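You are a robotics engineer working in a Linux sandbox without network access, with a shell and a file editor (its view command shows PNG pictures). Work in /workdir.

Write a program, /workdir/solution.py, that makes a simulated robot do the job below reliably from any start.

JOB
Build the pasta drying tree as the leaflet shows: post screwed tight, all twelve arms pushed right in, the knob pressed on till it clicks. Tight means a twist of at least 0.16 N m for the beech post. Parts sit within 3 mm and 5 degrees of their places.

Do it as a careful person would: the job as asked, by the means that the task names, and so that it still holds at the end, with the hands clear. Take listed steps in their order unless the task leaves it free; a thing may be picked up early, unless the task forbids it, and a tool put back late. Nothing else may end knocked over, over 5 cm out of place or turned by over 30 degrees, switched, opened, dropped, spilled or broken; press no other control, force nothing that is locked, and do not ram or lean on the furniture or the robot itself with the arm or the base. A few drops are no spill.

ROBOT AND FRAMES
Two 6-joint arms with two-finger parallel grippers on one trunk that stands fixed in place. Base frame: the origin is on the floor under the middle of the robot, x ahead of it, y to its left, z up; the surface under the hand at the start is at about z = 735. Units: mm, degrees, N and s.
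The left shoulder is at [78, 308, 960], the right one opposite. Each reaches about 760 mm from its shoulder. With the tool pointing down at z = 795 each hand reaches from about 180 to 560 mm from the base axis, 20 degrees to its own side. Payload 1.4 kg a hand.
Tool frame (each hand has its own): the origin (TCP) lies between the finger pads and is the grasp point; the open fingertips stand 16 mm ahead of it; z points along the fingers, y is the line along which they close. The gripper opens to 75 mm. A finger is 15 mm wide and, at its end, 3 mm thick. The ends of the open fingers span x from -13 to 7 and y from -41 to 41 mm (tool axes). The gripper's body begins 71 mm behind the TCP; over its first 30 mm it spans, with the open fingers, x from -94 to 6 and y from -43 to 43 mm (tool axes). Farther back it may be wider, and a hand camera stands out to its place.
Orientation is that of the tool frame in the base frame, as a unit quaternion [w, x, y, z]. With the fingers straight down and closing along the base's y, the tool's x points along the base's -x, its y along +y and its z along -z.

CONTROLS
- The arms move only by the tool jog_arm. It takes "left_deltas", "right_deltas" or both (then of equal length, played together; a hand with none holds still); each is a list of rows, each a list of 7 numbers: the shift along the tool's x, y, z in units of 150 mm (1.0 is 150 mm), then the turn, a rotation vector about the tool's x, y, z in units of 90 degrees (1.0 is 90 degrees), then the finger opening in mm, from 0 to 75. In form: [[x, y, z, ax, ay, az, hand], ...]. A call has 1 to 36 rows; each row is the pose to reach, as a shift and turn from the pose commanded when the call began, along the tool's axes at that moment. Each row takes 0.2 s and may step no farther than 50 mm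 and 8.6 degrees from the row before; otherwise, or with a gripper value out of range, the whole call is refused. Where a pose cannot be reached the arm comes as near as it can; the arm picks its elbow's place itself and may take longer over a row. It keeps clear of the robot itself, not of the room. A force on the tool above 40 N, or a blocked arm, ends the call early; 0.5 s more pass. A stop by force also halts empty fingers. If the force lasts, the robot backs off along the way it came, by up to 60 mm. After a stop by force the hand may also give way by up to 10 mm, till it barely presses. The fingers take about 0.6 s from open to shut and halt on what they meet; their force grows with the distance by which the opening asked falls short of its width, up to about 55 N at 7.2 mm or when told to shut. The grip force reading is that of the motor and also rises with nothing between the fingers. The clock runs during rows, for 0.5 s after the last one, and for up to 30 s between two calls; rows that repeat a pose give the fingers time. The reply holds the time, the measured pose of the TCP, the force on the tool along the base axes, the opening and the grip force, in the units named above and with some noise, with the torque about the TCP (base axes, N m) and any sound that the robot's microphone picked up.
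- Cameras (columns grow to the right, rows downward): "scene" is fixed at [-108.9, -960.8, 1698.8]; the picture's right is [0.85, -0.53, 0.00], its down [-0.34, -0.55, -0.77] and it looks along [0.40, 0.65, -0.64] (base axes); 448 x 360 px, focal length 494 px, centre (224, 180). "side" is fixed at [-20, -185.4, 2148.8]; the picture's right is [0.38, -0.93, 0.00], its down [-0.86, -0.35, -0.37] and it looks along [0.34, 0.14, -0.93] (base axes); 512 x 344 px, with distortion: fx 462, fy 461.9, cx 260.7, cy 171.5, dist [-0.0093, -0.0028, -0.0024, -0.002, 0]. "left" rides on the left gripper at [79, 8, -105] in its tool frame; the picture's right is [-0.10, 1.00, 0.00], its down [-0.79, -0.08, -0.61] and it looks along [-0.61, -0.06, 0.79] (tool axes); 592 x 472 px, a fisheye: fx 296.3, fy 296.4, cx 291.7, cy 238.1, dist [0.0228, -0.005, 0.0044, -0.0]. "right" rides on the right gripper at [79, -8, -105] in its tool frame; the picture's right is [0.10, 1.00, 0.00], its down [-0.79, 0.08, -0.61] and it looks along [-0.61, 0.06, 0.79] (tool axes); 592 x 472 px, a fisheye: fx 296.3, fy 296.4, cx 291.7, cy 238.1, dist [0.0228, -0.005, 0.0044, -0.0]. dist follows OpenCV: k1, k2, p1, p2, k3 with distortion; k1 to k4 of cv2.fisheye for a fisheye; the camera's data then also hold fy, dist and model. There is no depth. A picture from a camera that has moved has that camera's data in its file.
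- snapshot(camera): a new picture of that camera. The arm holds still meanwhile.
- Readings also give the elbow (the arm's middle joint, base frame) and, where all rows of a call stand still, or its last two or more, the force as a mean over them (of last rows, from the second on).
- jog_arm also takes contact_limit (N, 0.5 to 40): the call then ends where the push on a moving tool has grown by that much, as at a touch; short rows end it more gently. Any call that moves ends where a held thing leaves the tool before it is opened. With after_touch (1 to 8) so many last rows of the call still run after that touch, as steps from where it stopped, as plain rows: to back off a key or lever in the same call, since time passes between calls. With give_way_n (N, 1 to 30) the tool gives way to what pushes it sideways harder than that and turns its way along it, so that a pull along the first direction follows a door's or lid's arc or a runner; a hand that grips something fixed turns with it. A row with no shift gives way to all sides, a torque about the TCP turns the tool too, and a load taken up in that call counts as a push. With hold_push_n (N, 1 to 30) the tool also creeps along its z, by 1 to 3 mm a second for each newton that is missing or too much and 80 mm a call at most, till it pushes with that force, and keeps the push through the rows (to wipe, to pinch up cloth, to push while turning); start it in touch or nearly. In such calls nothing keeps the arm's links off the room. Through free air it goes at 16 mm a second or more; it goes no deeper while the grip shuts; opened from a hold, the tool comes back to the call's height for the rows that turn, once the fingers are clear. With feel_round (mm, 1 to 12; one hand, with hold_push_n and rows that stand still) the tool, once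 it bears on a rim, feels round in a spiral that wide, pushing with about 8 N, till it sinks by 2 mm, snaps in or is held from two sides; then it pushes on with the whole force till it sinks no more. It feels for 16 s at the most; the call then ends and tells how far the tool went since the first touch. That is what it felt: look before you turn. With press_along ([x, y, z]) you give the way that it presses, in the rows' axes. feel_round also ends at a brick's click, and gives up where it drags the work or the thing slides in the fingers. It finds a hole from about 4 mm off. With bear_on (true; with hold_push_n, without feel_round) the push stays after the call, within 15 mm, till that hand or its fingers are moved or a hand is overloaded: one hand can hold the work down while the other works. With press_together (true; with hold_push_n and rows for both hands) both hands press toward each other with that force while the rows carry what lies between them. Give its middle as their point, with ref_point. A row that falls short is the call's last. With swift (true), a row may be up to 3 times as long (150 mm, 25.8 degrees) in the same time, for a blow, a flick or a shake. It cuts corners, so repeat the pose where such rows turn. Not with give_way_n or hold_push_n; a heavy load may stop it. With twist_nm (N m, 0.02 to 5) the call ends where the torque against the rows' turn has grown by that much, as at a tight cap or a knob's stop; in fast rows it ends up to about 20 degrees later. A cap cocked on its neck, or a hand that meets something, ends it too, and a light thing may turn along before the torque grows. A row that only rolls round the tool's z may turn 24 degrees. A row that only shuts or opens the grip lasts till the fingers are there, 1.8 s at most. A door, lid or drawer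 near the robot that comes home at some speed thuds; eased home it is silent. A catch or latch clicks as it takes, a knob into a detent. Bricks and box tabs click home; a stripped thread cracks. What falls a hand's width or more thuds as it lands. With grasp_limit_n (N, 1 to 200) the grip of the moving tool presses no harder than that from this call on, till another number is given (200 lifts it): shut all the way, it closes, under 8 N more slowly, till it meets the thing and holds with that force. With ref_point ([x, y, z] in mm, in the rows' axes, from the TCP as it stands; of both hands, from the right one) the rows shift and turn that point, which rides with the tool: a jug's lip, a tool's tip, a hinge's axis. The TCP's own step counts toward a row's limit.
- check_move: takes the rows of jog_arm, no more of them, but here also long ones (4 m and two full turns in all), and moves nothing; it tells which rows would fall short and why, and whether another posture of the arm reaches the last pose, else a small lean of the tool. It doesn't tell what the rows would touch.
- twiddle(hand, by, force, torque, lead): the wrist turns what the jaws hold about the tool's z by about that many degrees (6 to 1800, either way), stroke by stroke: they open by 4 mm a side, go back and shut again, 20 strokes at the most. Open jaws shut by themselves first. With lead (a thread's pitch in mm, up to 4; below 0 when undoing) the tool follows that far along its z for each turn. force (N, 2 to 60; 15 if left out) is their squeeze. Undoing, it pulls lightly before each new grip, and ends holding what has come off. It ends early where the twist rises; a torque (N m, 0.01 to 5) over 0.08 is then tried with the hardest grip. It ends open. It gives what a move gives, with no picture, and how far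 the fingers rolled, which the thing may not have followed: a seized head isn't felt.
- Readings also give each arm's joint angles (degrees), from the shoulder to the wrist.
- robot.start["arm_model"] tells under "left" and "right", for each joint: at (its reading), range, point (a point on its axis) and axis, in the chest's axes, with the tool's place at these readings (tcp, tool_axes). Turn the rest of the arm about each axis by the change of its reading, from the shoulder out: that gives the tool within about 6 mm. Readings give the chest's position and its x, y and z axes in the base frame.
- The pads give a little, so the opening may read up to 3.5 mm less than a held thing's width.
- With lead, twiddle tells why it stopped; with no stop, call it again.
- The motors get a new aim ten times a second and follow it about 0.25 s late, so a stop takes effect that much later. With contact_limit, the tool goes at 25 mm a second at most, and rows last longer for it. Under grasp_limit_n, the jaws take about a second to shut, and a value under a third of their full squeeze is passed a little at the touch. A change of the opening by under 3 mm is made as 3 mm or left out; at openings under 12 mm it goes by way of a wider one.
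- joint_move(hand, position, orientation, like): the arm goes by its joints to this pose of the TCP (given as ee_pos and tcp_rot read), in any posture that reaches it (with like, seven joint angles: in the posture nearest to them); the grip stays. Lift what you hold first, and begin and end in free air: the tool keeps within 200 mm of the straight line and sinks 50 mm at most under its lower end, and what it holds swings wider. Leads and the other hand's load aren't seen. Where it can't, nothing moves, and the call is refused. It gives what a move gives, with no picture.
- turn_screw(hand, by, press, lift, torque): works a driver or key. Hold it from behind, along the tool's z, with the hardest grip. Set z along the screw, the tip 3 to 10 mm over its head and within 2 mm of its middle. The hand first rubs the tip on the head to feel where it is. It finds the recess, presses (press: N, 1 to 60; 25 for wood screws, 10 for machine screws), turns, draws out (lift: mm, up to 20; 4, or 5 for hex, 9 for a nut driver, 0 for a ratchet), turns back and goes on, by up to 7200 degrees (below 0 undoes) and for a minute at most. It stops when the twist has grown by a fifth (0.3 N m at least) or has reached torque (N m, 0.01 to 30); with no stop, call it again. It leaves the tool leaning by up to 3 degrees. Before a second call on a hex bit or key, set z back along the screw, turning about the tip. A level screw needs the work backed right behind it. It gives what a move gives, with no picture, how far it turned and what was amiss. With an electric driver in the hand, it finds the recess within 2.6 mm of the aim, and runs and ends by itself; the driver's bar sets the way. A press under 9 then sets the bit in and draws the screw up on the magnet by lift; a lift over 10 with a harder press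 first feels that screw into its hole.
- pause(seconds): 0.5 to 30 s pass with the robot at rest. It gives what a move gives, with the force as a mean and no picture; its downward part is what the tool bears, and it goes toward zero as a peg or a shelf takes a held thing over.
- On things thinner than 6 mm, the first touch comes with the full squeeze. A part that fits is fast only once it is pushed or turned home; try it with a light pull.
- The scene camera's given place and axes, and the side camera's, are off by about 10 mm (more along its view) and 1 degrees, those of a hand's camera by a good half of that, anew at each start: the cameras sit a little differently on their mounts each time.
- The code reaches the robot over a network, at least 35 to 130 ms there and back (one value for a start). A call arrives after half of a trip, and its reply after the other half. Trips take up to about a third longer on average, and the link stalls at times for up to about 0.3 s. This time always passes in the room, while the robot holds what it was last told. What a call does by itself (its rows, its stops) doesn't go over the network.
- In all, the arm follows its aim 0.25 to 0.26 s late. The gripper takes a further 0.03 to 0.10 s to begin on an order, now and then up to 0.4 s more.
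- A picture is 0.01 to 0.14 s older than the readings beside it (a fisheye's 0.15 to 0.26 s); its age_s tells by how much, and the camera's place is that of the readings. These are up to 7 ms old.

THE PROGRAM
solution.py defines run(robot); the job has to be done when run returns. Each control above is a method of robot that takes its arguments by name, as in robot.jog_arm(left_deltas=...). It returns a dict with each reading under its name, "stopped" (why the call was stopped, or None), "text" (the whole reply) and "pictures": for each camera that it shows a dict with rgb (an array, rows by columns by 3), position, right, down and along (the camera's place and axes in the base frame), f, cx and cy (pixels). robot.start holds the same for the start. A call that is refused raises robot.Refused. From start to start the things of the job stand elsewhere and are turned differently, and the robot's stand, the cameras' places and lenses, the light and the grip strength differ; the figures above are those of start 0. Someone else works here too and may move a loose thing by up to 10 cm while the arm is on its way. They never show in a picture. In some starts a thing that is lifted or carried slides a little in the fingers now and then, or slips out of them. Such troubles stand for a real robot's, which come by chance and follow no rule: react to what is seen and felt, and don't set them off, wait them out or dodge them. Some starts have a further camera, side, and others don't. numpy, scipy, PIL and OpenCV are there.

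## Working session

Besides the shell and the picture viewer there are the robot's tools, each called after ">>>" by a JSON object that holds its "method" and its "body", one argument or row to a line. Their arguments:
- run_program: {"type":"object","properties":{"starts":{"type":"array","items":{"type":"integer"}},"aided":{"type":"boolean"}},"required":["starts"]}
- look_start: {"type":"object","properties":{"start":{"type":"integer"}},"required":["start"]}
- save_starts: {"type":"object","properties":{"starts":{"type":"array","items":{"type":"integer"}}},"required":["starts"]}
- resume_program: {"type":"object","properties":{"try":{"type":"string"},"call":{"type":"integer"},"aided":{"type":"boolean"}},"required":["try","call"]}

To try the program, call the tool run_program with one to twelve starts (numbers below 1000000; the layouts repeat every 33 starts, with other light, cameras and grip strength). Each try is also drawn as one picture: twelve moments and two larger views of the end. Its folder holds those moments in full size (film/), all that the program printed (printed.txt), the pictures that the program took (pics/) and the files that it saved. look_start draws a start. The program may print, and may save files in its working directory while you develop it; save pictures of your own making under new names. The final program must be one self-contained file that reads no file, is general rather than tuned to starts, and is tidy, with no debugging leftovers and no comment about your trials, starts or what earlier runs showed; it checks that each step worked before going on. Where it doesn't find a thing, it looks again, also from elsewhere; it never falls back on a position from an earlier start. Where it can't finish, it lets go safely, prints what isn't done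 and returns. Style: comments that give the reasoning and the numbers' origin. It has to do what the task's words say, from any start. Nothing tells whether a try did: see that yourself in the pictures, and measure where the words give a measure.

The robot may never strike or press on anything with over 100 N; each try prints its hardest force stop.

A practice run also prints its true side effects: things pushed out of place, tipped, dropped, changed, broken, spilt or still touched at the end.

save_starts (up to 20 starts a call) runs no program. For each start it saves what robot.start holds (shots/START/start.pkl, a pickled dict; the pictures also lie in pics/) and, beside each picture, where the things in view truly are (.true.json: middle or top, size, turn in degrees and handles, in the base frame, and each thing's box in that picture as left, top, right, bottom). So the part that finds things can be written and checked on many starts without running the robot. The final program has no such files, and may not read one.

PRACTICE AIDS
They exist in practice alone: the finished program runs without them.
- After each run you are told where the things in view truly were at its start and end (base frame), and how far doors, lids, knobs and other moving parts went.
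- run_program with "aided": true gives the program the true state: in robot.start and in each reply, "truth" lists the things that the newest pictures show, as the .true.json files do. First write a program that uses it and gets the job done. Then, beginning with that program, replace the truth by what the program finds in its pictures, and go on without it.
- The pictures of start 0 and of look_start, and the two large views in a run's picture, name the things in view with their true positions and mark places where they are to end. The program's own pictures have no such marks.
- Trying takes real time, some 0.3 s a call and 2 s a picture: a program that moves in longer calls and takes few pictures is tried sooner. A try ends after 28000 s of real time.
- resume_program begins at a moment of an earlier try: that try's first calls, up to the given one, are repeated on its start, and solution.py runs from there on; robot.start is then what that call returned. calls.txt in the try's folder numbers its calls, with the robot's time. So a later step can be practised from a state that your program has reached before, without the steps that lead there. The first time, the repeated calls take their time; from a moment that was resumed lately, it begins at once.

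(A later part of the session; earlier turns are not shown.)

View /workdir/v/m.png

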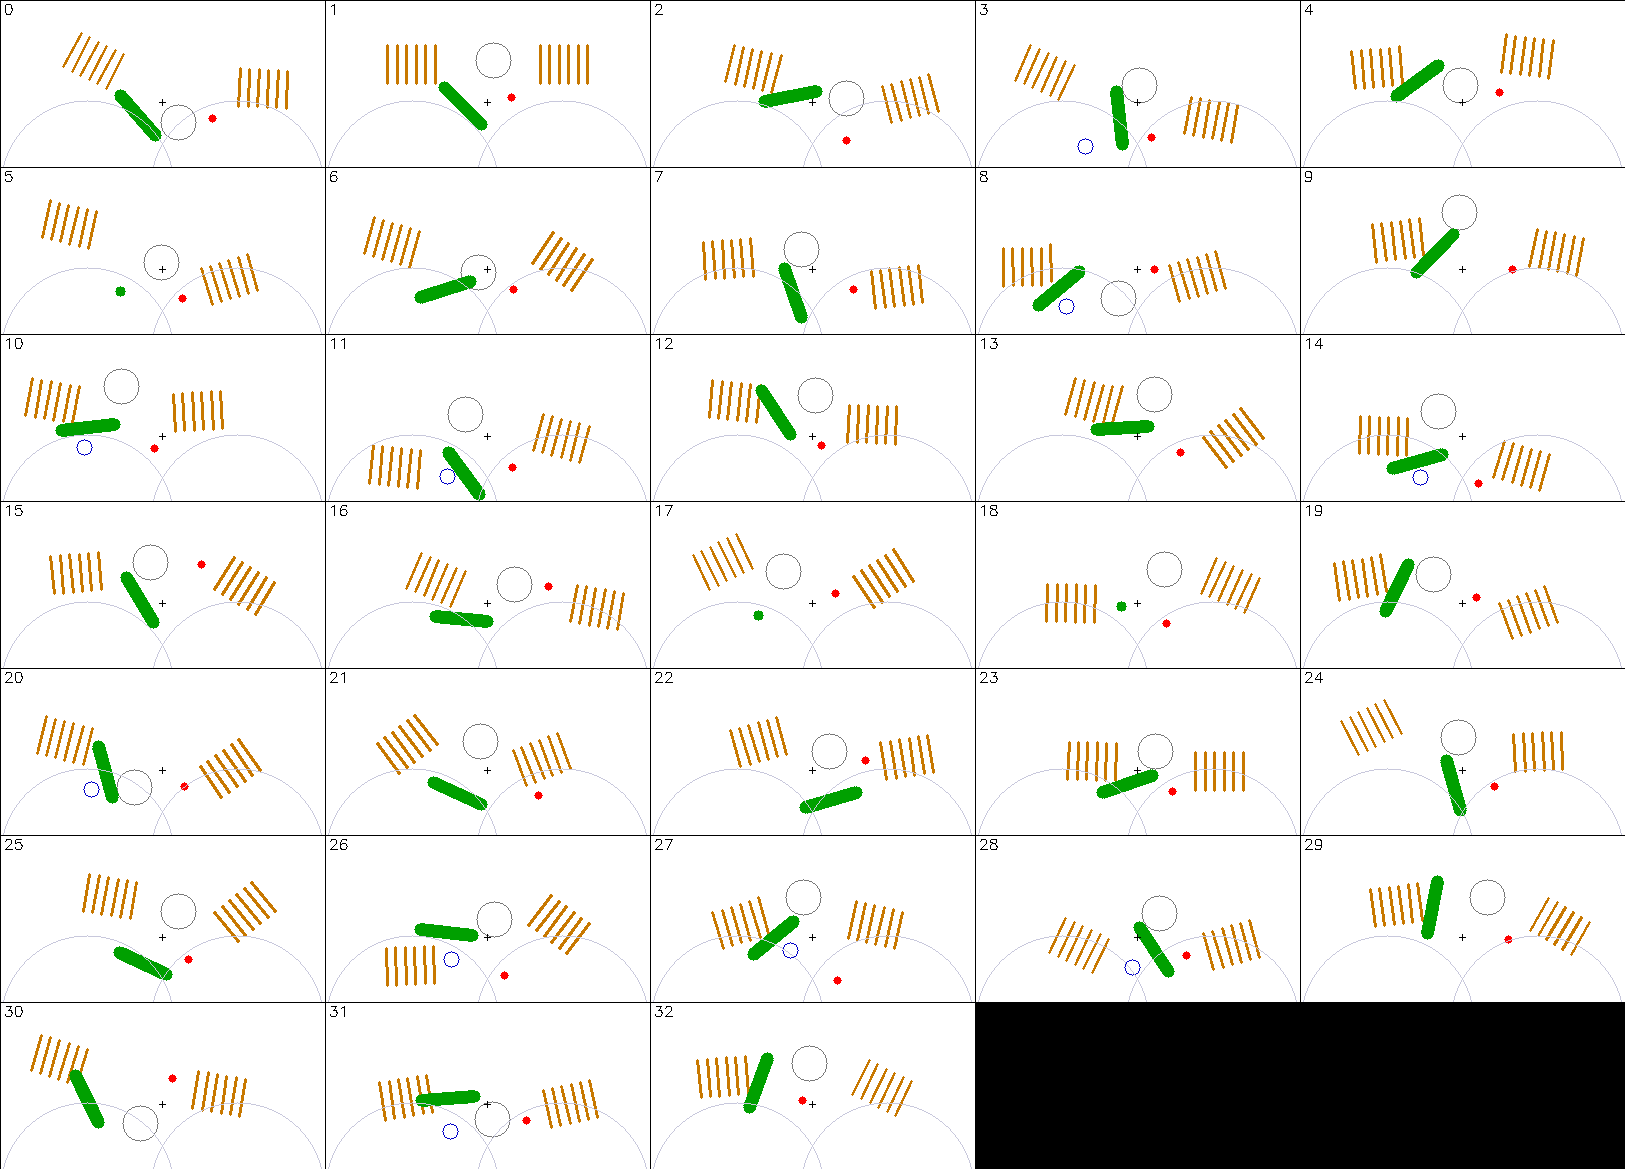

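```bash
cd /workdir && cat > stiff2.py <<'E'
import sys,json,glob
from replay import *
g=load(None); globals().update({k:v for k,v in g.items() if not k.startswith('__')})
import plot
D=[]
for d in sys.argv[1:]:
    L=[json.loads(l) for l in open(d+'/calls.jsonl')]
    def pose(r,h): w=r[h+'_tcp_rot']; return frame(Rotation.from_quat(w[1:]+w[:1]).as_matrix(),r[h+'_ee_pos'])
    T={h:pose(L[0]['r'],h) for h in('left','right')}
    for l in L[1:]:
        r=l['r']
        if l['name']!='jog_arm' or 'refused' in r: continue
        bad=r['stopped'] or any('as far as' in k for k in r)
        for h,side in(('left',1),('right',-1)):
            if h+'_deltas' not in l['kw']: continue
            x=np.array(l['kw'][h+'_deltas'][-1]); T[h]=T[h]@frame(rot(x[3:6]*90),x[:3]*150)
            if bad: T[h]=pose(r,h); continue
            q=joints_for(side,pose(r,h)); qt=joints_for(side,T[h]); tool,pts,ax=chain(side,q)
            F=np.array(r[h+'_force']); M=np.array(r[h+'_wrist_torque'])
            tau=dot(ax,np.cross(place(tool)-pts,F)/1000+M)
            D.append(np.r_[q-qt,tau])
D=np.array(D); D=D[abs(D[:,:6]).max(1)<15]; print(len(D))
for j in range(6):
    k=np.polyfit(D[:,j],D[:,6+j],1); print(j+1,k,np.std(D[:,6+j]-np.polyval(k,D[:,j])),D[:,j].std())
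plot.grid([[(f'j{j+1}',[(D[:,j],D[:,6+j])]) for j in r] for r in((0,1,2),(3,4,5))],'v/m.png',380,300)
E
python3 stiff2.py runs/010_start{3,5,6,22} runs/008_start{3,5,6}
```

```text
326
1 [2.69 0.09] 0.6704846540938019 0.19572033872051225
2 [ 0.85 -0.07] 0.8109245269849169 0.37934867299004404
3 [-0.01  0.28] 0.6917006239344368 0.44627519038545377
4 [0.11 0.05] 0.3265074341479857 1.1616543610864223
5 [0.23 0.01] 0.2739867437812783 1.0639890272775974
6 [0.15 0.02] 0.1089374353588286 0.9492482692365046
```

View /workdir/v/m.png

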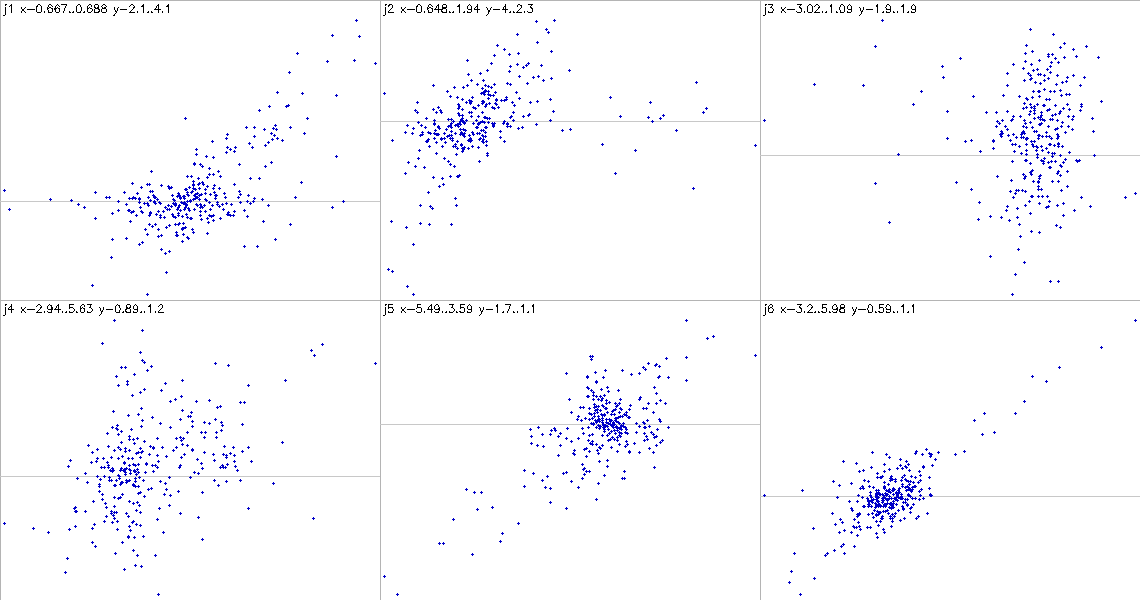

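```bash
cd /workdir && cp -r src src_v1 && python3 - <<'E'
import re
p='src/p1_base.py'; s=open(p).read()
s=s.replace('''class GiveUp(Exception):
    """A step could not be completed; the message says which."""
''','''class Mishap(Exception):
    """A step did not work; the message says how."""
''')
s=s.replace('''HOLE_DEPTH = 18.0
''','''HOLE_DEPTH = 18.0
THREAD_PITCH = 3.0
''')
open(p,'w').write(s)

p='src/p3_motion.py'; s=open(p).read()
s=s.replace('GiveUp','Mishap')
s=s.replace('''TRAVEL, STEADY, GENTLE = 70.0, 20.0, 6.0        # mm a row of 0.2 s; a degree counts as 5 mm
''','''TRAVEL, BRISK, STEADY, GENTLE = 70.0, 40.0, 20.0, 6.0   # mm a row of 0.2 s; a degree counts as 5 mm
# From the lag behind the told pose: degrees that each joint gives per N m, and that friction holds it back.
GIVE = np.array([0.17, 0.15, 0.33, 3.0, 3.6, 5.7])
STICTION = np.array([0.04, 0.15, 0.1, 0.2, 0.3, 0.3])
''')
s=s.replace('''class Rig(Tracker):''','''def pushing(arm, path, force):
    """The joint path told so far beyond itself that the tool, held to it, exerts this force."""
    tool, points, axes = chain(arm.side, path)
    return path + GIVE * dot(axes, np.cross(place(tool)[..., None, :] - points,
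                                            np.asarray(force)[..., None, :])) / 1000


class Rig(Tracker):''')
s=s.replace('''    def balls(self, arm, q, width=None, load=True):''','''    def balls(self, arm, q, width=None, load=True, rough=False):''')
s=s.replace('''        tool, points, _ = chain(arm.side, np.atleast_2d(q) + arm.bend(np.atleast_2d(q).mean(0)))
''','''        q = np.atleast_2d(q)
        tool, points, _ = chain(arm.side, q + (arm.error[OFFSET] if rough else arm.bend(q.mean(0))))
''')
s=s.replace('''    def clearance(self, arm, q, without=(), width=None, load=True, partner=True):''','''    def clearance(self, arm, q, without=(), width=None, load=True, partner=True, rough=False):''')
s=s.replace('''self.balls(arm, q, width, load)
        height''','''self.balls(arm, q, width, load, rough)
        height''')
s=s.replace('''    def route(self''','''    def ease(self, arm, tools, without, width, backs=(0,)):
        """How comfortably an empty hand takes these poses, also backed off; -inf where it cannot."""
        q = np.array([arm.rough_reading_for(backed(tools, by)) for by in backs])
        slack = leeway(q).min(0)
        score, good = np.full(slack.shape, -np.inf), slack > 4
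        if good.any():
            room = np.min([self.clearance(arm, at[good], without, width, False, False, True) for at in q], 0)
            score[good] = np.where(room > -1, np.minimum(slack[good], 20) + 4 * np.minimum(room, 6), -np.inf)
        return score

    def route(self''')
s=s.replace('''            self.reply = reply
            if reply["stopped"] or short:''','''            self.reply = reply
            for arm in self.arms:
                if self.held(arm) and arm.width < 0.6 * self.held(arm)[0].width:
                    raise Mishap(f"the {self.held(arm)[0].name} slipped out of the {arm.name} hand")
            if reply["stopped"] or short:''')
s=s.replace('''                arm.force = np.array(reply[arm.name + "_force"])
''','''                arm.force, arm.torque = (np.array(reply[arm.name + k]) for k in ("_force", "_wrist_torque"))
''')
s=s.replace('''    def line(self, arm, goal, start=None, relative=False):''','''    def arc(self, arm, begin, centre, angle, shift=(0, 0, 0)):
        """The joint path of the true tool from a pose round an upright axis."""
        return np.array([arm.reading_for(shifted(swung(begin, centre, t * angle * Z), t * np.asarray(shift)))
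                         for t in np.linspace(0, 1, 2 + int(abs(angle) / 5))])

    def line(self, arm, goal, start=None, relative=False):''')
s=s.replace('''        room = self.clearance(arm, q[order])''','''        room = self.clearance(arm, q[order], width=75)''')
s=s.replace('''    def viewpoint(self, arm, target, back, pitches, across=None):
        """Joint readings that point the hand at a target from a free side, best across a given way."""''','''    def viewpoint(self, arm, target, back, pitches, across=None):
        """Joint readings that point the hand at a target from a free side, best across a given way."""''')
open(p,'w').write(s)

p='src/p2_vision.py'; s=open(p).read()
s=s.replace('''    def __init__(self, name, solids, slot=None, frame_=()):
        self.name, self.solids, self.slot = name, list(solids), slot
''','''    def __init__(self, name, solids, slot=None, frame_=(), width=0.0, weight=0.0):
        self.name, self.solids, self.slot = name, list(solids), slot
        self.width, self.weight = width, weight     # mm where it is gripped, and kg
''')
s=s.replace('''    def add(self, name, solids, frame_=()):
        thing = Thing(name, solids, len(self.P), frame_)''','''    def add(self, name, solids, frame_=(), **sizes):
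        thing = Thing(name, solids, len(self.P), frame_, **sizes)''')
s=s.replace("self.read = self.q = self.told = self.force = None","self.read = self.q = self.told = self.force = self.torque = None")
open(p,'w').write(s)

s=open('src/p4_job.py').read()
head=s[:s.index('    # ---- taking and placing')].replace('GiveUp','Mishap')
head=head.replace('''        self.foot, self.post = self.add("foot", FOOT, STUD), self.add("post", POST)
        self.knob = self.add("knob", KNOB)
        self.steps = ["survey", "set_post", "screw_post"]
''','''        self.foot = self.add("foot", FOOT, STUD, width=2 * STUD[0].r)
        self.post = self.add("post", POST, width=2 * POST_R, weight=0.26)
        self.knob = self.add("knob", KNOB, width=2 * BALL_R)
        self.spot = None                        # where the tree is built
        self.steps = ["survey", "park_knob", "mount_post", "screw_post"]
''')
head=head.replace('''        self.map_table(views)
''','''        self.map_table(views)
        self.spot = self.work_spot([self.knob, self.post])
''')
open('src/p4_job.py','w').write(head)
E
cat > src/p5_post.py <<'E'
    # ---- taking and placing

    def scene(self, *first):
        """The things worth fitting to a picture, these ones first."""
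        return list(first) + [t for t in self.things if t.pose is not None and not t.holder and t not in first]

    def free_table(self, without):
        """For each cell, the distance to anything on the table but these things."""
        return np.minimum(self.clutter, distance_to(covered(self.solids(without, frames=True), 0)))

    def rest(self, *arms):
        """Takes hands to their own sides, clear of the tree and the racks."""
        self.travel({arm: SURVEY[0] for arm in arms})

    def take(self, picks, spare=22):
        """Grips things, {arm: (thing, grasp in its frame)}, after a last look at each from close by."""
        goals = {arm: arm.reading_for(backed(thing.pose @ grasp, HOVER)) for arm, (thing, grasp) in picks.items()}
        self.travel(goals, min(75, max(thing.width for thing, _ in picks.values()) + spare))
        moves = {}
        for arm, (thing, grasp) in picks.items():
            self.loosen(thing, thing.freedom * [1, 1, 1, 0.5, 0.5, 0.5])
            if (self.look(arm, *self.scene(thing))[1][0] or 0) < 0.5:
                raise Mishap(f"the {thing.name} is not where it was")
            halfway = self.line(arm, backed(thing.pose @ grasp, HOVER / 2))
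            rows = self.rows(arm, np.vstack([halfway, self.line(arm, thing.pose @ grasp, halfway[-1])]), STEADY)
            moves[arm] = rows + rows[-1:]
        if not self.play(moves):
            raise Mishap("a hand met something on its way to a grasp")
        self.settle({arm: thing.pose @ grasp for arm, (thing, grasp) in picks.items()}, 2.5)
        self.squeeze({arm: 0 for arm in picks}, grasp_limit_n=200)
        for arm, (thing, grasp) in picks.items():
            if abs(arm.width + 1 - thing.width) > 3:
                raise Mishap(f"the {arm.name} hand missed the {thing.name}")
            # The fingers centre what they close on.
            pose = inv(arm.tool()) @ thing.pose
            middle = carry(pose @ grasp, 5 * Z)
            self.put(thing, arm.tool() @ shifted(pose, -middle[1] * Y), [1, 1, 1, 1, 1, 1], arm)
            arm.load = thing.weight

    def let_go(self, arm, spread, pose=None):
        """From now on the held thing stands by itself; the fingers have yet to open."""
        thing, = self.held(arm)
        self.put(thing, thing.world() if pose is None else pose, spread)
        arm.load = 0.0

    def withdraw(self, openings):
        """Opens the fingers and backs them off."""
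        moves = {}
        for arm, opening in openings.items():
            moves[arm] = ([(arm.read, arm.grip)] + [(arm.read, opening)] * 2
                          + self.rows(arm, self.line(arm, backed(arm.tool(), HOVER), arm.read), BRISK, opening))
            moves[arm] += moves[arm][-1:]
        self.play(moves)

    def plan(self, thing, grasps, targets, costs):
        """The arm, grasp and target with which a thing is best moved; None if there are none."""
        best, opening = (-np.inf, None), thing.width + 22
        for arm in self.arms:
            picking = self.ease(arm, thing.pose @ grasps, [thing], opening, (0, HOVER))
            order = [i for i in np.argsort(-picking)[:150] if picking[i] > -np.inf]
            tools = targets @ grasps[order][:, None]
            hope = picking[order][:, None] - costs + np.minimum(leeway(arm.rough_reading_for(tools)), 20)
            for i, j in [np.unravel_index(np.argsort(-hope, None)[:600], hope.shape)] if order else []:
                score = (picking[order][i] - costs[j] + self.ease(arm, tools[i, j], [thing], opening, (0, HOVER)))
                k = score.argmax()
                if score[k] > best[0]:
                    best = score[k], (arm, grasps[order[i[k]]], targets[j[k]])
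        dbg("plan", thing.name, best[0], best[1] and (best[1][0].name, place(best[1][2]), (thing.pose @ best[1][1])[:3, 2], (best[1][2] @ best[1][1])[:3, 2]))  #D
        return best[1]

    # ---- making room

    def work_spot(self, without):
        """Where both arms reach well, clear of the racks, with a free way for the foot to get there."""
        x, y = combinations(np.arange(330, 470, 10), np.arange(-130, 140, 10))
        spots, now = np.c_[x, y, 0 * x + TABLE], place(self.foot.pose)
        free = self.free_table([self.foot] + without) - FOOT_R
        way = free[cell_of(now + np.linspace(0, 1, 15)[:, None, None] * (spots - now))]
        wanted = np.minimum(12, free[cell_of(now)] + np.linspace(0, 30, 15))[:, None]
        dowels = [s for rack in self.racks.values() for s in rack.solids_at(rack.pose)]
        apart = np.min([to_segment(spots, s.a, s.b) for s in dowels], 0)
        cost = (20 * np.maximum(0, wanted - way).max(0) + np.maximum(0, 220 - apart)
                + (x - 390) ** 2 / 100 + y ** 2 / 400 + 0.05 * norm(spots - now))
        dbg("spot", spots[cost.argmin()], cost.min(), apart[cost.argmin()], way[:, cost.argmin()].min())  #D
        return spots[cost.argmin()]

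    def knob_grasps(self, pitches):
        turn, pitch = combinations(np.arange(0, 360, 15), pitches)
        return backed(frame(pointing(turn, pitch), BALL_Z * Z), 4)

    def park_knob(self):
        """Stands the knob up where the tree's arms will not overhang it.

        A lying knob is taken aslant one way and set down aslant the other way. Where its
        surroundings forbid that, it is first laid down in the open.
        """
        knob = self.knob
        for _ in range(4):
            x, y = combinations(np.arange(180, 520, 20), np.arange(-540, 550, 20))
            spots = np.vstack([np.c_[x, y, 0 * x + TABLE], np.r_[place(knob.pose)[:2], TABLE]])
            short = np.maximum.reduce([
                260 - norm(spots - self.spot), 130 - to_segment(spots, place(self.foot.pose), self.spot),
                75 - self.free_table([knob])[cell_of(spots)], 0 * spots[:, 0]])
            stands = knob.pose[2, 2] > 0.9
            if stands and short[-1] < 25:
                return
            cost = short + norm(spots - place(knob.pose)) / 25
            order = np.argsort(cost)[:60:3]
            turn, i = combinations(np.arange(0, 360, 30), order)
            plan = self.plan(knob, self.knob_grasps((0, 15, 30) if stands else (-52, -47, -42, 42, 47, 52)),
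                             frame(spin(2, turn), spots[i]), cost[i])
            if plan is None and not stands:
                tilt = between(knob.pose[:3, 2], Z)
                plan = self.plan(knob, self.knob_grasps((-120, -105, -90, -75, -60, 60, 75, 90, 105, 120)),
                                 frame(spin(2, turn - azimuth(knob.pose[:3, 2])) @ knob.pose[:3, :3],
                                       spots[i] + (place(knob.pose)[2] - TABLE) * Z - 20 * heading(turn)),
                                 cost[i] + abs(wrap(turn, 180) ** 2 - 90 ** 2) / 400)
            if plan is None:
                raise Mishap("no way to move the knob")
            arm, grasp, target = plan
            self.take({arm: (knob, grasp)})
            self.glide({arm: shifted(arm.tool(), 40 * Z)}, BRISK)
            self.look(arm, knob)
            self.travel({arm: arm.reading_for(shifted(target @ inv(knob.pose), 35 * Z))})
            self.glide({arm: shifted(target @ inv(knob.pose), -0.5 * Z)}, 10)
            self.let_go(arm, [2, 2, 0.5, 1, 1, 5], target)
            self.withdraw({arm: 60})
            if (self.look(arm, *self.scene(knob))[1][0] or 0) < 0.6:
                raise Mishap("the knob did not stay as it was put down")
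        raise Mishap("the knob would not stand")

    def stud_grasp(self, arm, to):
        """The best grasp of the stud by the fingertips for dragging the foot to a place, and its ease."""
        turn, pitch, roll = combinations(np.arange(-90, 91, 15), (0, 15, 30, 40, 48), (0, -45, 45, -90, 90))
        grasps = backed(frame(pointing(turn, pitch, roll), (FOOT_H + 12) * Z), 10)
        score = np.min([self.ease(arm, frame(p=at) @ grasps, [self.foot], 30, (0, HOVER))
                        for at in np.linspace(place(self.foot.pose), to, 4)], 0) - pitch / 8 - abs(roll) / 20
        return inv(frame(self.foot.pose[:3, :3])) @ grasps[score.argmax()], score.max()

    def slide_foot(self, arm, to):
        foot = self.foot
        if norm(to - place(foot.pose)) < 20:
            return
        grasp, score = self.stud_grasp(arm, to)
        if score == -np.inf:
            raise Mishap("the foot is out of reach")
        self.take({arm: (foot, grasp)})
        shift = (to - place(foot.world())) * [1, 1, 0]
        path = pushing(arm, self.line(arm, shifted(arm.tool(), shift)), FOOT_DRAG * unit(shift))
        rows = self.rows(arm, np.vstack([arm.told, path]), 12)
        self.play({arm: rows + rows[-1:]})
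        self.let_go(arm, level(6, 0.1), frame(p=np.r_[place(arm.tool() @ inv(grasp))[:2], TABLE]))
        self.withdraw({arm: 40})
        if (self.look(arm, *self.scene(foot))[1][0] or 0) < 0.6 or norm(to - place(foot.pose)) > 30:
            raise Mishap("the foot did not slide to its place")

    # ---- the post

    def stroke_range(self, arm, grasp, at):
        """The widest clockwise run in which a hand can hold the upright post: its span and its start."""
        turns = np.arange(270, -271, -10)
        tools = frame(spin(2, turns), at) @ grasp
        q = arm.rough_reading_for(tools)
        good = (leeway(q) > 8) & (self.ease(arm, tools, [self.post, self.foot], 75) > 30)
        best, begin = (0, 0), 0
        for i in range(1, len(turns)):
            if not (good[i] and good[i - 1] and abs(q[i] - q[i - 1]).max() < 25):
                begin = i
            best = max(best, (turns[begin] - turns[i], turns[begin]))
        return best

    @staticmethod
    def side_grasp(height, lean, flip=0):
        return backed(frame(pointing(0, 90 - lean, flip), height * Z), 4)

    def plan_post(self):
        """The arm and the grasp (in the post's frame) that can both pick the post up and screw it on."""
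        best = (-np.inf, None)
        for arm in self.arms:
            for height, lean, flip in zip(*combinations((80, 100, 120, 145, 170), (18, 5, -10), (0, 180))):
                grasp = self.side_grasp(height, lean, flip)
                span = self.stroke_range(arm, grasp, self.spot + FOOT_H * Z)[0]
                if span < 50:
                    continue
                grasps = frame(spin(2, np.arange(0, 360, 10))) @ grasp
                tools = self.post.pose @ grasps
                score = (self.ease(arm, tools, [self.post], 66, (0, HOVER)) - 12 * tools[:, 2, 2]
                         + min(span, 120) / 6 - flip / 18 + lean / 4 - abs(height - 100) / 10)
                if score.max() > best[0]:
                    best = score.max(), (arm, grasps[score.argmax()])
                    note = height, lean, flip, span  #D
        if best[1] is None:
            raise Mishap("the post is out of reach")
        dbg("post plan", best[0], best[1][0].name, note)  #D
        return best[1]

    def mount_post(self):
        """Picks the post up, brings the foot to the work spot and starts the post on its thread."""
        foot, post = self.foot, self.post
        reach = {arm: self.stud_grasp(arm, place(foot.pose))[1] for arm in self.arms}
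        if min(reach.values()) < 25:
            # Only one hand gets at the foot, and that one may be needed for the post.
            self.slide_foot(max(reach, key=reach.get), self.work_spot([]))
            self.spot = self.work_spot([post])
        arm, grasp = self.plan_post()
        helper = self.other(arm)
        self.rest(helper)
        self.take({arm: (post, grasp)})
        self.glide({arm: shifted(arm.tool(), 50 * Z)}, relative=True)
        self.look(arm, post)
        if norm(self.spot - place(foot.pose)) > 20:
            self.travel({arm: self.holding_upright(arm, np.array([400, 400 * arm.side, TABLE + 70]), 0.5)})
            self.slide_foot(helper, self.spot)
            self.rest(helper)
        for _ in range(4):
            self.set_on_stud(arm, helper)
            if self.thread_takes(arm):
                self.worker = arm
                return
        raise Mishap("the post does not take the thread")

    def holding_upright(self, arm, at, part):
        """Joint readings that hold the post upright at a place, so far through a stroke."""
        grasp = inv(self.post.pose)
        grasp = frame(spin(2, -azimuth(grasp[:3, 2]))) @ grasp
        span, begin = self.stroke_range(arm, grasp, at)
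        if span == 0:
            raise Mishap("the post cannot be held upright")
        self.span = min(span, 120)
        return arm.reading_for(frame(spin(2, begin - span / 2 + (0.5 - part) * self.span), at) @ grasp)

    def set_on_stud(self, arm, helper):
        """Holds the post just over the stud. One view cannot tell depth, so the helper takes two."""
        foot, post = self.foot, self.post
        stud = carry(foot.pose, (FOOT_H + STUD_H) * Z)
        self.travel({arm: self.holding_upright(arm, stud + 22 * Z, 0)})
        self.loosen(post, [1, 1, 1, 1, 1, 1])
        self.look(arm, foot, post)
        across = arm.tool()[:3, 2]
        for turn in range(5):
            if turn < 2:
                q = self.viewpoint(helper, stud + 20 * Z, 110, (40, 55), across)
                if q is not None:
                    self.travel({helper: q}, 75)
                across = helper.tool()[:3, 2]
            if min(fit or 0 for fit in self.look(helper, foot, post)[1]) < 0.4:
                self.loosen(post, [2, 2, 2, 2, 2, 2])
            now = post.world()
            goal = along(Z, carry(foot.pose, (FOOT_H + STUD_H + 6) * Z), now[:3, 0])
            off = gap(now, goal)
            dbg("post off", off)  #D
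            if turn > 1 and norm(off[:2]) < 1.5 and norm(off[3:]) < 1:
                break
            self.glide({arm: goal @ inv(post.pose)}, GENTLE, relative=True)
        self.seat = shifted(goal, -8 * Z) @ inv(post.pose)
        self.glide({helper: backed(helper.tool(), 40)}, BRISK)
        self.rest(helper)

    def thread_takes(self, arm):
        """Lowers the post with a small circling, turns it, and tries it with a light pull."""
        post, lag = self.post, arm.told - arm.q
        down = self.line(arm, self.seat, arm.q)
        circling = np.array([arm.reading_for(shifted(self.seat, r * heading(60 * k)))
                             for k, r in enumerate([0, 1, 2, 2.5, 3, 3.5, 3.5, 3.5, 3.5, 3.5, 3, 2, 1, 0])])
        centre = place(self.seat @ post.pose)
        turning = self.arc(arm, self.seat, centre, -self.span, -Z)
        rows = np.vstack([paced(down, 3), pushing(arm, np.vstack([circling, paced(turning, 30)]), -5 * Z)])
        self.play({arm: [(q + lag, 0) for q in rows]})
        low = arm.tool()
        self.play({arm: [(pushing(arm, arm.q, pull * Z), 0) for pull in (0, 4, 8, 8, 8)]})
        rise = (arm.tool() - low)[2, 3]
        dbg("rise", rise)  #D
        if rise > 7:
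            self.glide({arm: shifted(arm.tool(), 15 * Z)}, relative=True)
            return False
        self.play({arm: [(arm.reading_for(low), 0)] * 2})
        return True

    def screw_post(self):
        arm, post, foot = self.worker, self.post, self.foot
        clutch = CLUTCH
        if post.holder:
            now = post.world()
            self.let_go(arm, [3, 3, 1, 0.2, 0.2, 6],
                        along(Z, np.r_[place(now)[:2], TABLE + FOOT_H + STUD_H - 3], now[:3, 0]))
        grasp, stuck = self.side_grasp(STROKE_HEIGHT, 18), 0
        span, begin = self.stroke_range(arm, grasp, self.spot + FOOT_H * Z)
        begin, span = begin - max(0, span - 120) / 2, min(span, 120)
        for stroke in range(30):
            start = frame(spin(2, begin), place(post.pose)) @ grasp
            back = begin - azimuth(arm.tool()[:3, 2])
            ending = swung(start, place(post.pose), -wrap(back - 60) * Z - 60 * Z)
            path = np.vstack([self.line(arm, ending, arm.read), self.arc(arm, ending, place(post.pose), wrap(back - 60) + 60)])
            rows = [(arm.read, 70)] * 2 + self.rows(arm, path, 60, 70)
            self.play({arm: rows + rows[-1:]})
            view = self.picture(arm)
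            expected = azimuth(post.pose[:3, 0])
            pose, score = turned_to_holes([view], post.pose, HOLES, False)
            behind = wrap(azimuth(pose[:3, 0]) - expected, 180)
            if abs(behind) > 10:
                post.pose = post.pose @ frame(spin(2, behind))
            fit = self.see(view, post)
            self.put(foot, frame(p=np.r_[place(post.pose)[:2], TABLE]), level(1, 0.1))
            dbg("stroke", stroke, "behind", behind, wrap(azimuth(post.pose[:3, 0]) - expected, 180), score, fit, place(post.pose))  #D
            stuck += behind > 20
            if stuck == 2: clutch = 200; checkpoint(self, "tight")  #D
            if stuck > 2 or (clutch == 200 and stroke > last + 1): break  #D
            if clutch != 200: last = stroke  #D
            centre = place(post.pose)
            start = frame(spin(2, begin), centre) @ grasp
            turning = self.arc(arm, start, centre, -span, -THREAD_PITCH * span / 360 * Z)
            rows = ([(turning[0], 70), (turning[0], 52), (turning[0], 0), (turning[0], 0)]
                    + self.rows(arm, turning, BRISK, 0))
            self.play({arm: rows}, grasp_limit_n=clutch)
            dbg("twist", arm.torque, self.reply[arm.name + "_grasp_force"])  #D
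            self.put(post, frame(spin(2, -span) @ post.pose[:3, :3], centre - THREAD_PITCH * span / 360 * Z),
                     [3, 3, 0.7, 0.2, 0.2, 6])

    def finish(self):
        while self.steps:
            getattr(self, self.steps[0])()
            self.steps.pop(0)
            checkpoint(self, self.steps[0] if self.steps else "end")  #D


def run(robot):
    Job(robot).finish()
E
python3 - <<'E'
p='/workdir/src/p4_job.py'; s=open(p).read()
s=s.replace('''how far short of a grasp the hand stops to look
''','''how far short of a grasp the hand stops to look
FOOT_DRAG = 8.0                                 # N that slide the foot over the table
STROKE_HEIGHT = 85.0                            # low, so that a stroke cannot tip the foot
CLUTCH = 12.0
''')
open(p,'w').write(s)
E
cat > harness.py <<'E'
"""harness.py starts.. : surveys on recorded pictures (cached), then runs the job with perfect arms and no pictures"""
from fakebot import *
import traceback,time
def state(g,s,fresh=False):
    f=f'/tmp/rp/state{s}.bin'; g['DBG']['file']=None
    if fresh or not os.path.exists(f):
        d=sorted(glob.glob(f'/workdir/runs/0*_start{s}'))[-1]; r=Plain(g,d); g['DBG']['robot']=r; job=g['Job'](r); job.survey(); job.steps.pop(0)
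        g['DBG']['n']=0; CK(job,'x'); os.rename('ck_0_x.bin',f)
    g['DBG']['robot']=None
    return g['restore'](open(f,'rb').read())
def perfect(g,job):
    J=g['Job']; job.t=0; job.worst=(99,); job.pics=0
    def play(self,moves,**o):
        n=max(map(len,moves.values())); self.t+=.2*n+.7
        for arm,rows in moves.items():
            Q=np.array([q for q,_ in rows]); lee=g['leeway'](Q).min()
            if lee<0: g['dbg']('LEEWAY',lee,arm.name,traceback.extract_stack()[-2].name,traceback.extract_stack()[-3].name)
            arm.told,arm.grip=rows[-1]; arm.read=arm.q=arm.told; arm.width=arm.grip or arm.width; arm.torque=arm.force=np.zeros(3)
        self.reply={'left_grasp_force':0,'right_grasp_force':0}; return True
    def look(self,arm,*t): self.pics+=1; return None,[1]*len(t)
    take=J.take
    def take2(self,picks,*a,**k):
        def squeeze(o,**k):
            for arm in o: arm.grip=0; arm.width=picks[arm][0].width-1
        self.squeeze=squeeze; take(self,picks,*a,**k); del self.squeeze
    job.__class__=type('P',(J,),dict(play=play,look=look,take=take2))
if __name__=='__main__':
    A=[a for a in sys.argv[1:] if '=' in a]; g=load(None,A); os.makedirs('/tmp/rp',exist_ok=True); os.chdir('/tmp/rp'); CK=g['checkpoint']; g['checkpoint']=lambda *a:None
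    for s in [a for a in sys.argv[1:] if '=' not in a]:
        job=state(g,s); perfect(g,job); g['DBG']['file']=sys.stdout; g['DBG']['n']=s; t0=time.time()
        try: g['dry'](job)
        except Exception as e: print(s,'FAIL',repr(e),[f.name for f in traceback.extract_tb(e.__traceback__)][2:]) if type(e).__name__=='Mishap' else traceback.print_exc()
        print(s,'robot s',round(job.t),'pics',job.pics,'cpu',round(time.time()-t0,1))
E
cat > h1.py <<'E'
def dry(job):
    job.spot = job.work_spot([job.knob, job.post])
    job.thread_takes = lambda arm: True
    job.park_knob(); job.mount_post()
    dbg('span', job.span, job.stroke_range(job.worker, job.side_grasp(STROKE_HEIGHT, 18), job.spot + FOOT_H * Z))
E
rm -f /tmp/rp/state*; (python3 harness.py exp=h1.py 1 3 5 6 8 9 10 > /tmp/h1.txt 2>&1 &  python3 harness.py exp=h1.py 14 15 22 28 29 32 > /tmp/h2.txt 2>&1; wait); cat /tmp/h1.txt /tmp/h2.txt | grep -v 'post off' | cut -c1-200
```

```text
Traceback (most recent call last):
  File "/workdir/harness.py", line 30, in <module>
    job=state(g,s); perfect(g,job); g['DBG']['file']=sys.stdout; g['DBG']['n']=s; t0=time.time()
  File "/workdir/harness.py", line 7, in state
    d=sorted(glob.glob(f'/workdir/runs/0*_start{s}'))[-1]; r=Plain(g,d); g['DBG']['robot']=r; job=g['Job'](r); job.survey(); job.steps.pop(0)
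                                                                                                               ~~~~~~~~~~^^
  File "/tmp/dev_sol4281.py", line 1225, in survey
    self.play({arm: rows + rows[-1:] for arm, rows in moves.items()})
    ~~~~~~~~~^^^^^^^^^^^^^^^^^^^^^^^^^^^^^^^^^^^^^^^^^^^^^^^^^^^^^^^^
  File "/tmp/dev_sol4281.py", line 1059, in play
    reply = self.note(self.robot.jog_arm(
  File "/tmp/dev_sol4281.py", line 946, in note
    arm.force, arm.torque = (np.array(reply[arm.name + k]) for k in ("_force", "_wrist_torque"))
    ^^^^^^^^^^^^^^^^^^^^^
  File "/tmp/dev_sol4281.py", line 946, in <genexpr>
    arm.force, arm.torque = (np.array(reply[arm.name + k]) for k in ("_force", "_wrist_torque"))
                                      ~~~~~^^^^^^^^^^^^^^
KeyError: 'left_wrist_torque'
Traceback (most recent call last):
  File "/workdir/harness.py", line 30, in <module>
    job=state(g,s); perfect(g,job); g['DBG']['file']=sys.stdout; g['DBG']['n']=s; t0=time.time()
  File "/workdir/harness.py", line 7, in state
    d=sorted(glob.glob(f'/workdir/runs/0*_start{s}'))[-1]; r=Plain(g,d); g['DBG']['robot']=r; job=g['Job'](r); job.survey(); job.steps.pop(0)
                                                                                                               ~~~~~~~~~~^^
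  File "/tmp/dev_sol4282.py", line 1225, in survey
    self.play({arm: rows + rows[-1:] for arm, rows in moves.items()})
    ~~~~~~~~~^^^^^^^^^^^^^^^^^^^^^^^^^^^^^^^^^^^^^^^^^^^^^^^^^^^^^^^^
  File "/tmp/dev_sol4282.py", line 1059, in play
    reply = self.note(self.robot.jog_arm(
  File "/tmp/dev_sol4282.py", line 946, in note
    arm.force, arm.torque = (np.array(reply[arm.name + k]) for k in ("_force", "_wrist_torque"))
    ^^^^^^^^^^^^^^^^^^^^^
  File "/tmp/dev_sol4282.py", line 946, in <genexpr>
    arm.force, arm.torque = (np.array(reply[arm.name + k]) for k in ("_force", "_wrist_torque"))
                                      ~~~~~^^^^^^^^^^^^^^
KeyError: 'left_wrist_torque'
```

```bash
cd /workdir && sed -i "s/h+'_force':\[0,0,0\]})/h+'_force':[0,0,0],h+'_wrist_torque':[0,0,0]})/" fakebot.py && cat > hh.sh <<'E'
#!/bin/bash
# hh.sh exp starts...
cd /workdir; e=$1; shift; a=(); b=(); i=0
for s in "$@"; do if ((i++%2)); then b+=($s); else a+=($s); fi; done
export OMP_NUM_THREADS=1 OPENBLAS_NUM_THREADS=1
python3 harness.py exp=$e ${a[@]} > /tmp/h1.txt 2>&1 & python3 harness.py exp=$e ${b[@]} > /tmp/h2.txt 2>&1; wait; cat /tmp/h1.txt /tmp/h2.txt
E
chmod +x hh.sh; sed -i "s/g\['DBG'\]\['n'\]=0; CK(job,'x'); os.rename('ck_0_x.bin',f)/g['DBG']['n']=s; CK(job,'x'); os.rename(f'ck_{s}_x.bin',f)/" harness.py; ./hh.sh h1.py 1 3 5 6 8 9 10 14 15 22 28 29 32 | grep -v 'post off' | cut -c1-200
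```

```text
[1] spot [390.   0. 735.] 9.01 227.37 15.0
[1] plan knob 42.27 ('right', array([ 380., -260.,  735.]), array([-0.3 ,  0.5 , -0.81]), array([ 0.  ,  0.79, -0.62]))
[1] post plan 76.68 right (100, 18, 0, 100)
1 FAIL Mishap('the foot did not slide to its place') ['mount_post', 'slide_foot']
1 robot s 45 pics 7 cpu 0.5
[5] spot [400.  60. 735.] 15.76 217.42 15.59
[5] plan knob 75.34 ('right', array([ 500., -180.,  735.]), array([-0.01,  0.26, -0.97]), array([ 0.  ,  0.26, -0.97]))
[5] post plan 70.55 right (100, 18, 0, 110)
5 FAIL Mishap('the foot did not slide to its place') ['mount_post', 'slide_foot']
5 robot s 35 pics 7 cpu 0.7
[8] spot [390.  90. 735.] 25.74 221.35 51.0
[8] plan knob 61.08 ('right', array([ 240., -360.,  735.]), array([-0.25,  0.59, -0.76]), array([ 0.  ,  0.73, -0.68]))
8 FAIL Mishap('the post is out of reach') ['mount_post', 'plan_post']
8 robot s 14 pics 3 cpu 0.5
[10] spot [380. 130. 735.] 85.64 188.73 54.0
[10] plan knob 57.22 ('left', array([ 340., -140.,  735.]), array([-0.42, -0.59, -0.7 ]), array([-0.33, -0.58, -0.74]))
[10] post plan 65.67 left (145, 18, 0, 100)
[10] span 100 (100, 20)
10 robot s 63 pics 11 cpu 0.6
[15] spot [390.   0. 735.] 8.96 221.01 15.0
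[15] plan knob -inf None
[15] plan knob 48.65 ('right', array([ 380.  , -480.  ,  749.42]), array([ 0.42,  0.33, -0.84]), array([ 0.  , -0.54, -0.84]))
[15] plan knob -inf None
[15] plan knob 62.36 ('right', array([ 380.  , -480.  ,  749.42]), array([ 0.  , -0.54, -0.84]), array([ 0.  , -0.54, -0.84]))
[15] plan knob -inf None
[15] plan knob 62.36 ('right', array([ 380.  , -480.  ,  749.42]), array([ 0.  , -0.54, -0.84]), array([ 0.  , -0.54, -0.84]))
[15] plan knob -inf None
[15] plan knob 62.36 ('right', array([ 380.  , -480.  ,  749.42]), array([ 0.  , -0.54, -0.84]), array([ 0.  , -0.54, -0.84]))
15 FAIL Mishap('the knob would not stand') ['park_knob']
15 robot s 45 pics 12 cpu 0.6
[28] spot [390. -70. 735.] 50.38 187.31 16.75
[28] plan knob 56.16 ('left', array([500., 160., 735.]), array([ 0.66,  0.03, -0.75]), array([ 0.37,  0.63, -0.68]))
[28] post plan 70.27 left (120, 5, 0, 120)
28 FAIL Mishap('the foot did not slide to its place') ['mount_post', 'slide_foot']
28 robot s 41 pics 7 cpu 0.6
[32] spot [390.  50. 735.] 21.77 213.29 18.0
[32] plan knob -inf None
[32] plan knob 37.43 ('left', array([380.  , 500.  , 748.92]), array([ 0.5 , -0.16, -0.85]), array([-0.  ,  0.53, -0.85]))
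[32] plan knob -inf None
[32] plan knob 55.41 ('left', array([380.  , 500.  , 748.92]), array([-0.  ,  0.53, -0.85]), array([-0.  ,  0.53, -0.85]))
[32] plan knob -inf None
[32] plan knob 55.41 ('left', array([380.  , 500.  , 748.92]), array([-0.  ,  0.53, -0.85]), array([-0.  ,  0.53, -0.85]))
[32] plan knob -inf None
[32] plan knob 55.41 ('left', array([380.  , 500.  , 748.92]), array([-0.  ,  0.53, -0.85]), array([-0.  ,  0.53, -0.85]))
32 FAIL Mishap('the knob would not stand') ['park_knob']
32 robot s 45 pics 12 cpu 0.7
[3] spot [400.  10. 735.] 4.88 219.89 54.59
[3] plan knob -inf None
[3] plan knob 47.78 ('right', array([ 500.  , -260.  ,  748.87]), array([ 0.3 ,  0.45, -0.84]), array([-0.  ,  0.54, -0.84]))
[3] plan knob 39.32 ('right', array([ 500., -340.,  735.]), array([-0.  , -0.58, -0.82]), array([ 0.39,  0.68, -0.62]))
[3] post plan 72.01 left (100, 18, 0, 100)
[3] span 100 (100, 10)
3 robot s 69 pics 14 cpu 0.8
[6] spot [390.  40. 735.] 4.26 223.74 104.18
[6] plan knob 63.64 ('right', array([ 280., -200.,  735.]), array([ 0.66, -0.29, -0.7 ]), array([ 0.33, -0.58, -0.74]))
[6] post plan 76.13 left (100, 18, 0, 100)
[6] span 100 (100, 10)
6 robot s 41 pics 9 cpu 0.6
[9] spot [380. -50. 735.] 22.61 217.38 8.95
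[9] plan knob 70.03 ('right', array([ 300., -300.,  735.]), array([ 0.47,  0.54, -0.7 ]), array([-0.  , -0.67, -0.74]))
[9] post plan 41.81 left (145, 5, 0, 100)
[9] span 110 (110, 10)
9 robot s 61 pics 11 cpu 0.6
[14] spot [390.  30. 735.] 37.62 190.95 34.65
[14] plan knob -inf None
[14] plan knob 45.79 ('right', array([ 440.  , -260.  ,  748.87]), array([-0.37,  0.37, -0.85]), array([-0.  ,  0.53, -0.85]))
[14] plan knob 56.56 ('right', array([ 440., -260.,  735.]), array([-0.  , -0.59, -0.81]), array([ 0.39,  0.68, -0.62]))
14 FAIL Mishap('the post is out of reach') ['mount_post', 'plan_post']
14 robot s 26 pics 6 cpu 0.6
[22] spot [440. -90. 735.] 73.33 194.07 12.49
[22] plan knob -inf None
[22] plan knob 45.64 ('right', array([360.  , 140.  , 749.16]), array([ 0.18,  0.51, -0.84]), array([ 0.  ,  0.54, -0.84]))
[22] plan knob 77.5 ('left', array([360., 160., 735.]), array([ 0.  , -0.71, -0.7 ]), array([ 0.58,  0.33, -0.74]))
[22] post plan 73.39 right (100, 18, 0, 100)
[22] route short by -12.82 [ -7.73 149.27]
22 FAIL Mishap('no clear way for the left arm') ['mount_post', 'rest', 'travel', 'route']
22 robot s 30 pics 6 cpu 1.3
[29] spot [390. -50. 735.] 14.94 223.88 15.0
[29] plan knob -inf None
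[29] plan knob 36.72 ('left', array([380.  , 260.  , 749.04]), array([ 0.18, -0.5 , -0.85]), array([ 0.  , -0.53, -0.85]))
[29] plan knob -inf None
[29] plan knob 52.48 ('left', array([380.  , 400.  , 749.04]), array([ 0.  , -0.53, -0.85]), array([-0.  ,  0.53, -0.85]))
[29] plan knob 51.3 ('left', array([400., 420., 735.]), array([-0.  , -0.59, -0.81]), array([ 0.39,  0.68, -0.62]))
29 FAIL Mishap('the post is out of reach') ['mount_post', 'plan_post']
29 robot s 41 pics 9 cpu 0.7
```

```bash
cd /workdir && ls runs/007_start8/pics | head -30; python3 mont.py v/m.png 3 0.9 $(for s in 8 14 29 9 10 32; do ls runs/007_start$s/pics/*left.png | sed -n 2p; done)
```

```text
000_left.json
000_left.png
000_right.json
000_right.png
000_scene.json
000_scene.png
000_side.json
000_side.png
002_left.json
002_left.png
003_right.json
003_right.png
006_left.json
006_left.png
007_right.json
007_right.png
009_left.json
009_left.png
010_right.json
010_right.png
013_left.json
013_left.png
014_right.json
014_right.png
```

View /workdir/v/m.png

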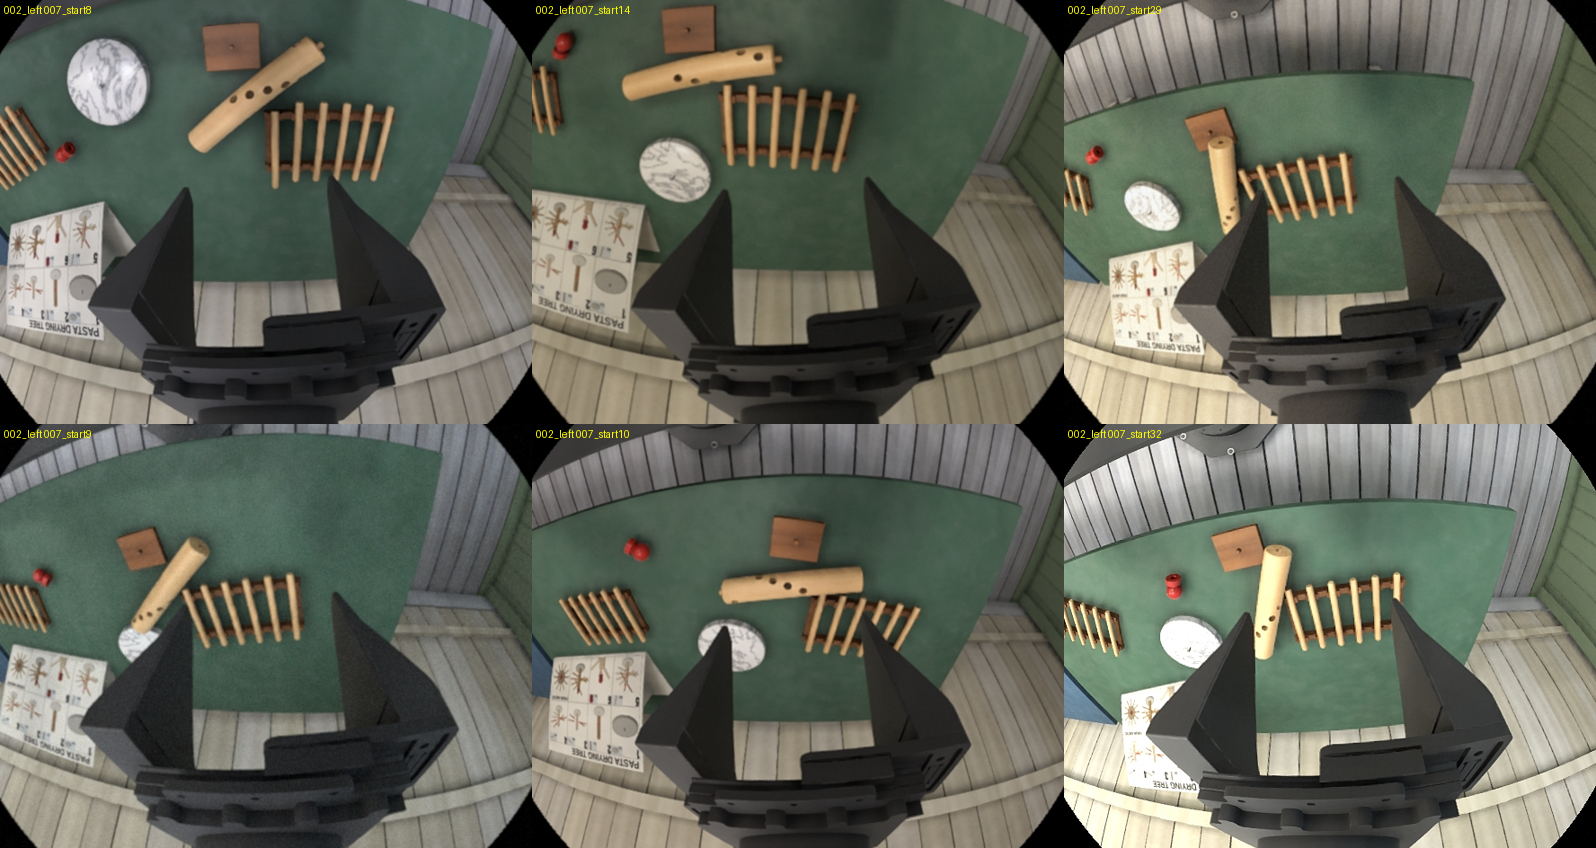

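```bash
cd /workdir && cat > h2.py <<'E'
def dry(job):
    im = np.dstack([np.where(job.clutter == 0, 60, 255)] * 3).astype(np.uint8)
    im[covered(job.solids(frames=True), 0)] //= np.uint8([2, 1, 1]); im[job.leaflet == 0] = (0, 0, 200)
    im = cv2.resize(im[::-1, ::-1][:, 60:300], None, fx=2, fy=2, interpolation=0)
    cv2.imwrite(f'/workdir/v/c{DBG["n"]}.png', im)
    arm = job.arms[0]
    for h in range(50, 230, 15):
        turn, lean, flip = combinations(np.arange(0, 360, 10), (18, 5, -10), (0, 180))
        tools = job.post.pose @ backed(frame(pointing(turn, 90 - lean, flip), h * Z), 4)
        q = arm.rough_reading_for(tools); ok = leeway(q) > 4
        r = [job.clearance(arm, q[ok], [job.post], w, False, False, True).max() for w in (66, 56)]
        print(f'{h}:{r[0]:.0f}/{r[1]:.0f}', end=' ')
    print()
E
./hh.sh h2.py 8 14 29 9 10 32 | cut -c1-200; python3 mont.py v/m.png 3 1 v/c{8,14,29,9,10,32}.png
```

```text
Traceback (most recent call last):
  File "/workdir/harness.py", line 31, in <module>
    try: g['dry'](job)
         ~~~~~~~~^^^^^
  File "/tmp/dev_sol4371.py", line 1576, in dry
    r = [job.clearance(arm, q[ok], [job.post], w, False, False, True).max() for w in (66, 56)]
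         ~~~~~~~~~~~~~~~~~~~~~~~~~~~~~~~~~~~~~~~~~~~~~~~~~~~~~~~~~~~~~~~~^^
ValueError: zero-size array to reduction operation maximum which has no identity
50:6/6 65:6/6 80:6/6 95:5/6 110:0/3 125:-1/1 140:-3/-4 155:-1/0 170:-1/0 185:5/6 200:5/6 215:5/5 
8 robot s 0 pics 0 cpu 0.2
50:4/5 65:3/4 80:1/3 95:1/2 110:3/5 125:5/9 140:9/13 155:7/7 29 robot s 0 pics 0 cpu 0.1
50:0/1 65:-3/-4 80:-4/0 95:-0/2 110:2/5 125:4/6 140:6/6 155:6/6 170:6/6 185:6/6 200:6/6 215:6/6 
10 robot s 0 pics 0 cpu 0.2
50:7/7 65:5/6 80:0/0 95:-0/-1 110:-0/-1 125:-0/-1 140:-0/-1 155:-1/-1 170:-3/-3 185:0/-1 200:-3/1 215:2/5 
14 robot s 0 pics 0 cpu 0.2
50:2/6 65:1/0 80:-4/-4 95:-4/-4 110:-3/-2 125:1/3 140:7/7 155:7/7 170:7/7 185:7/7 200:7/7 215:6/6 
9 robot s 0 pics 0 cpu 0.2
50:4/4 65:2/1 80:-1/-1 95:-1/-1 110:-2/0 125:2/7 140:8/9 155:8/8 170:7/8 185:7/7 200:6/7 215:6/6 
32 robot s 0 pics 0 cpu 0.2
```

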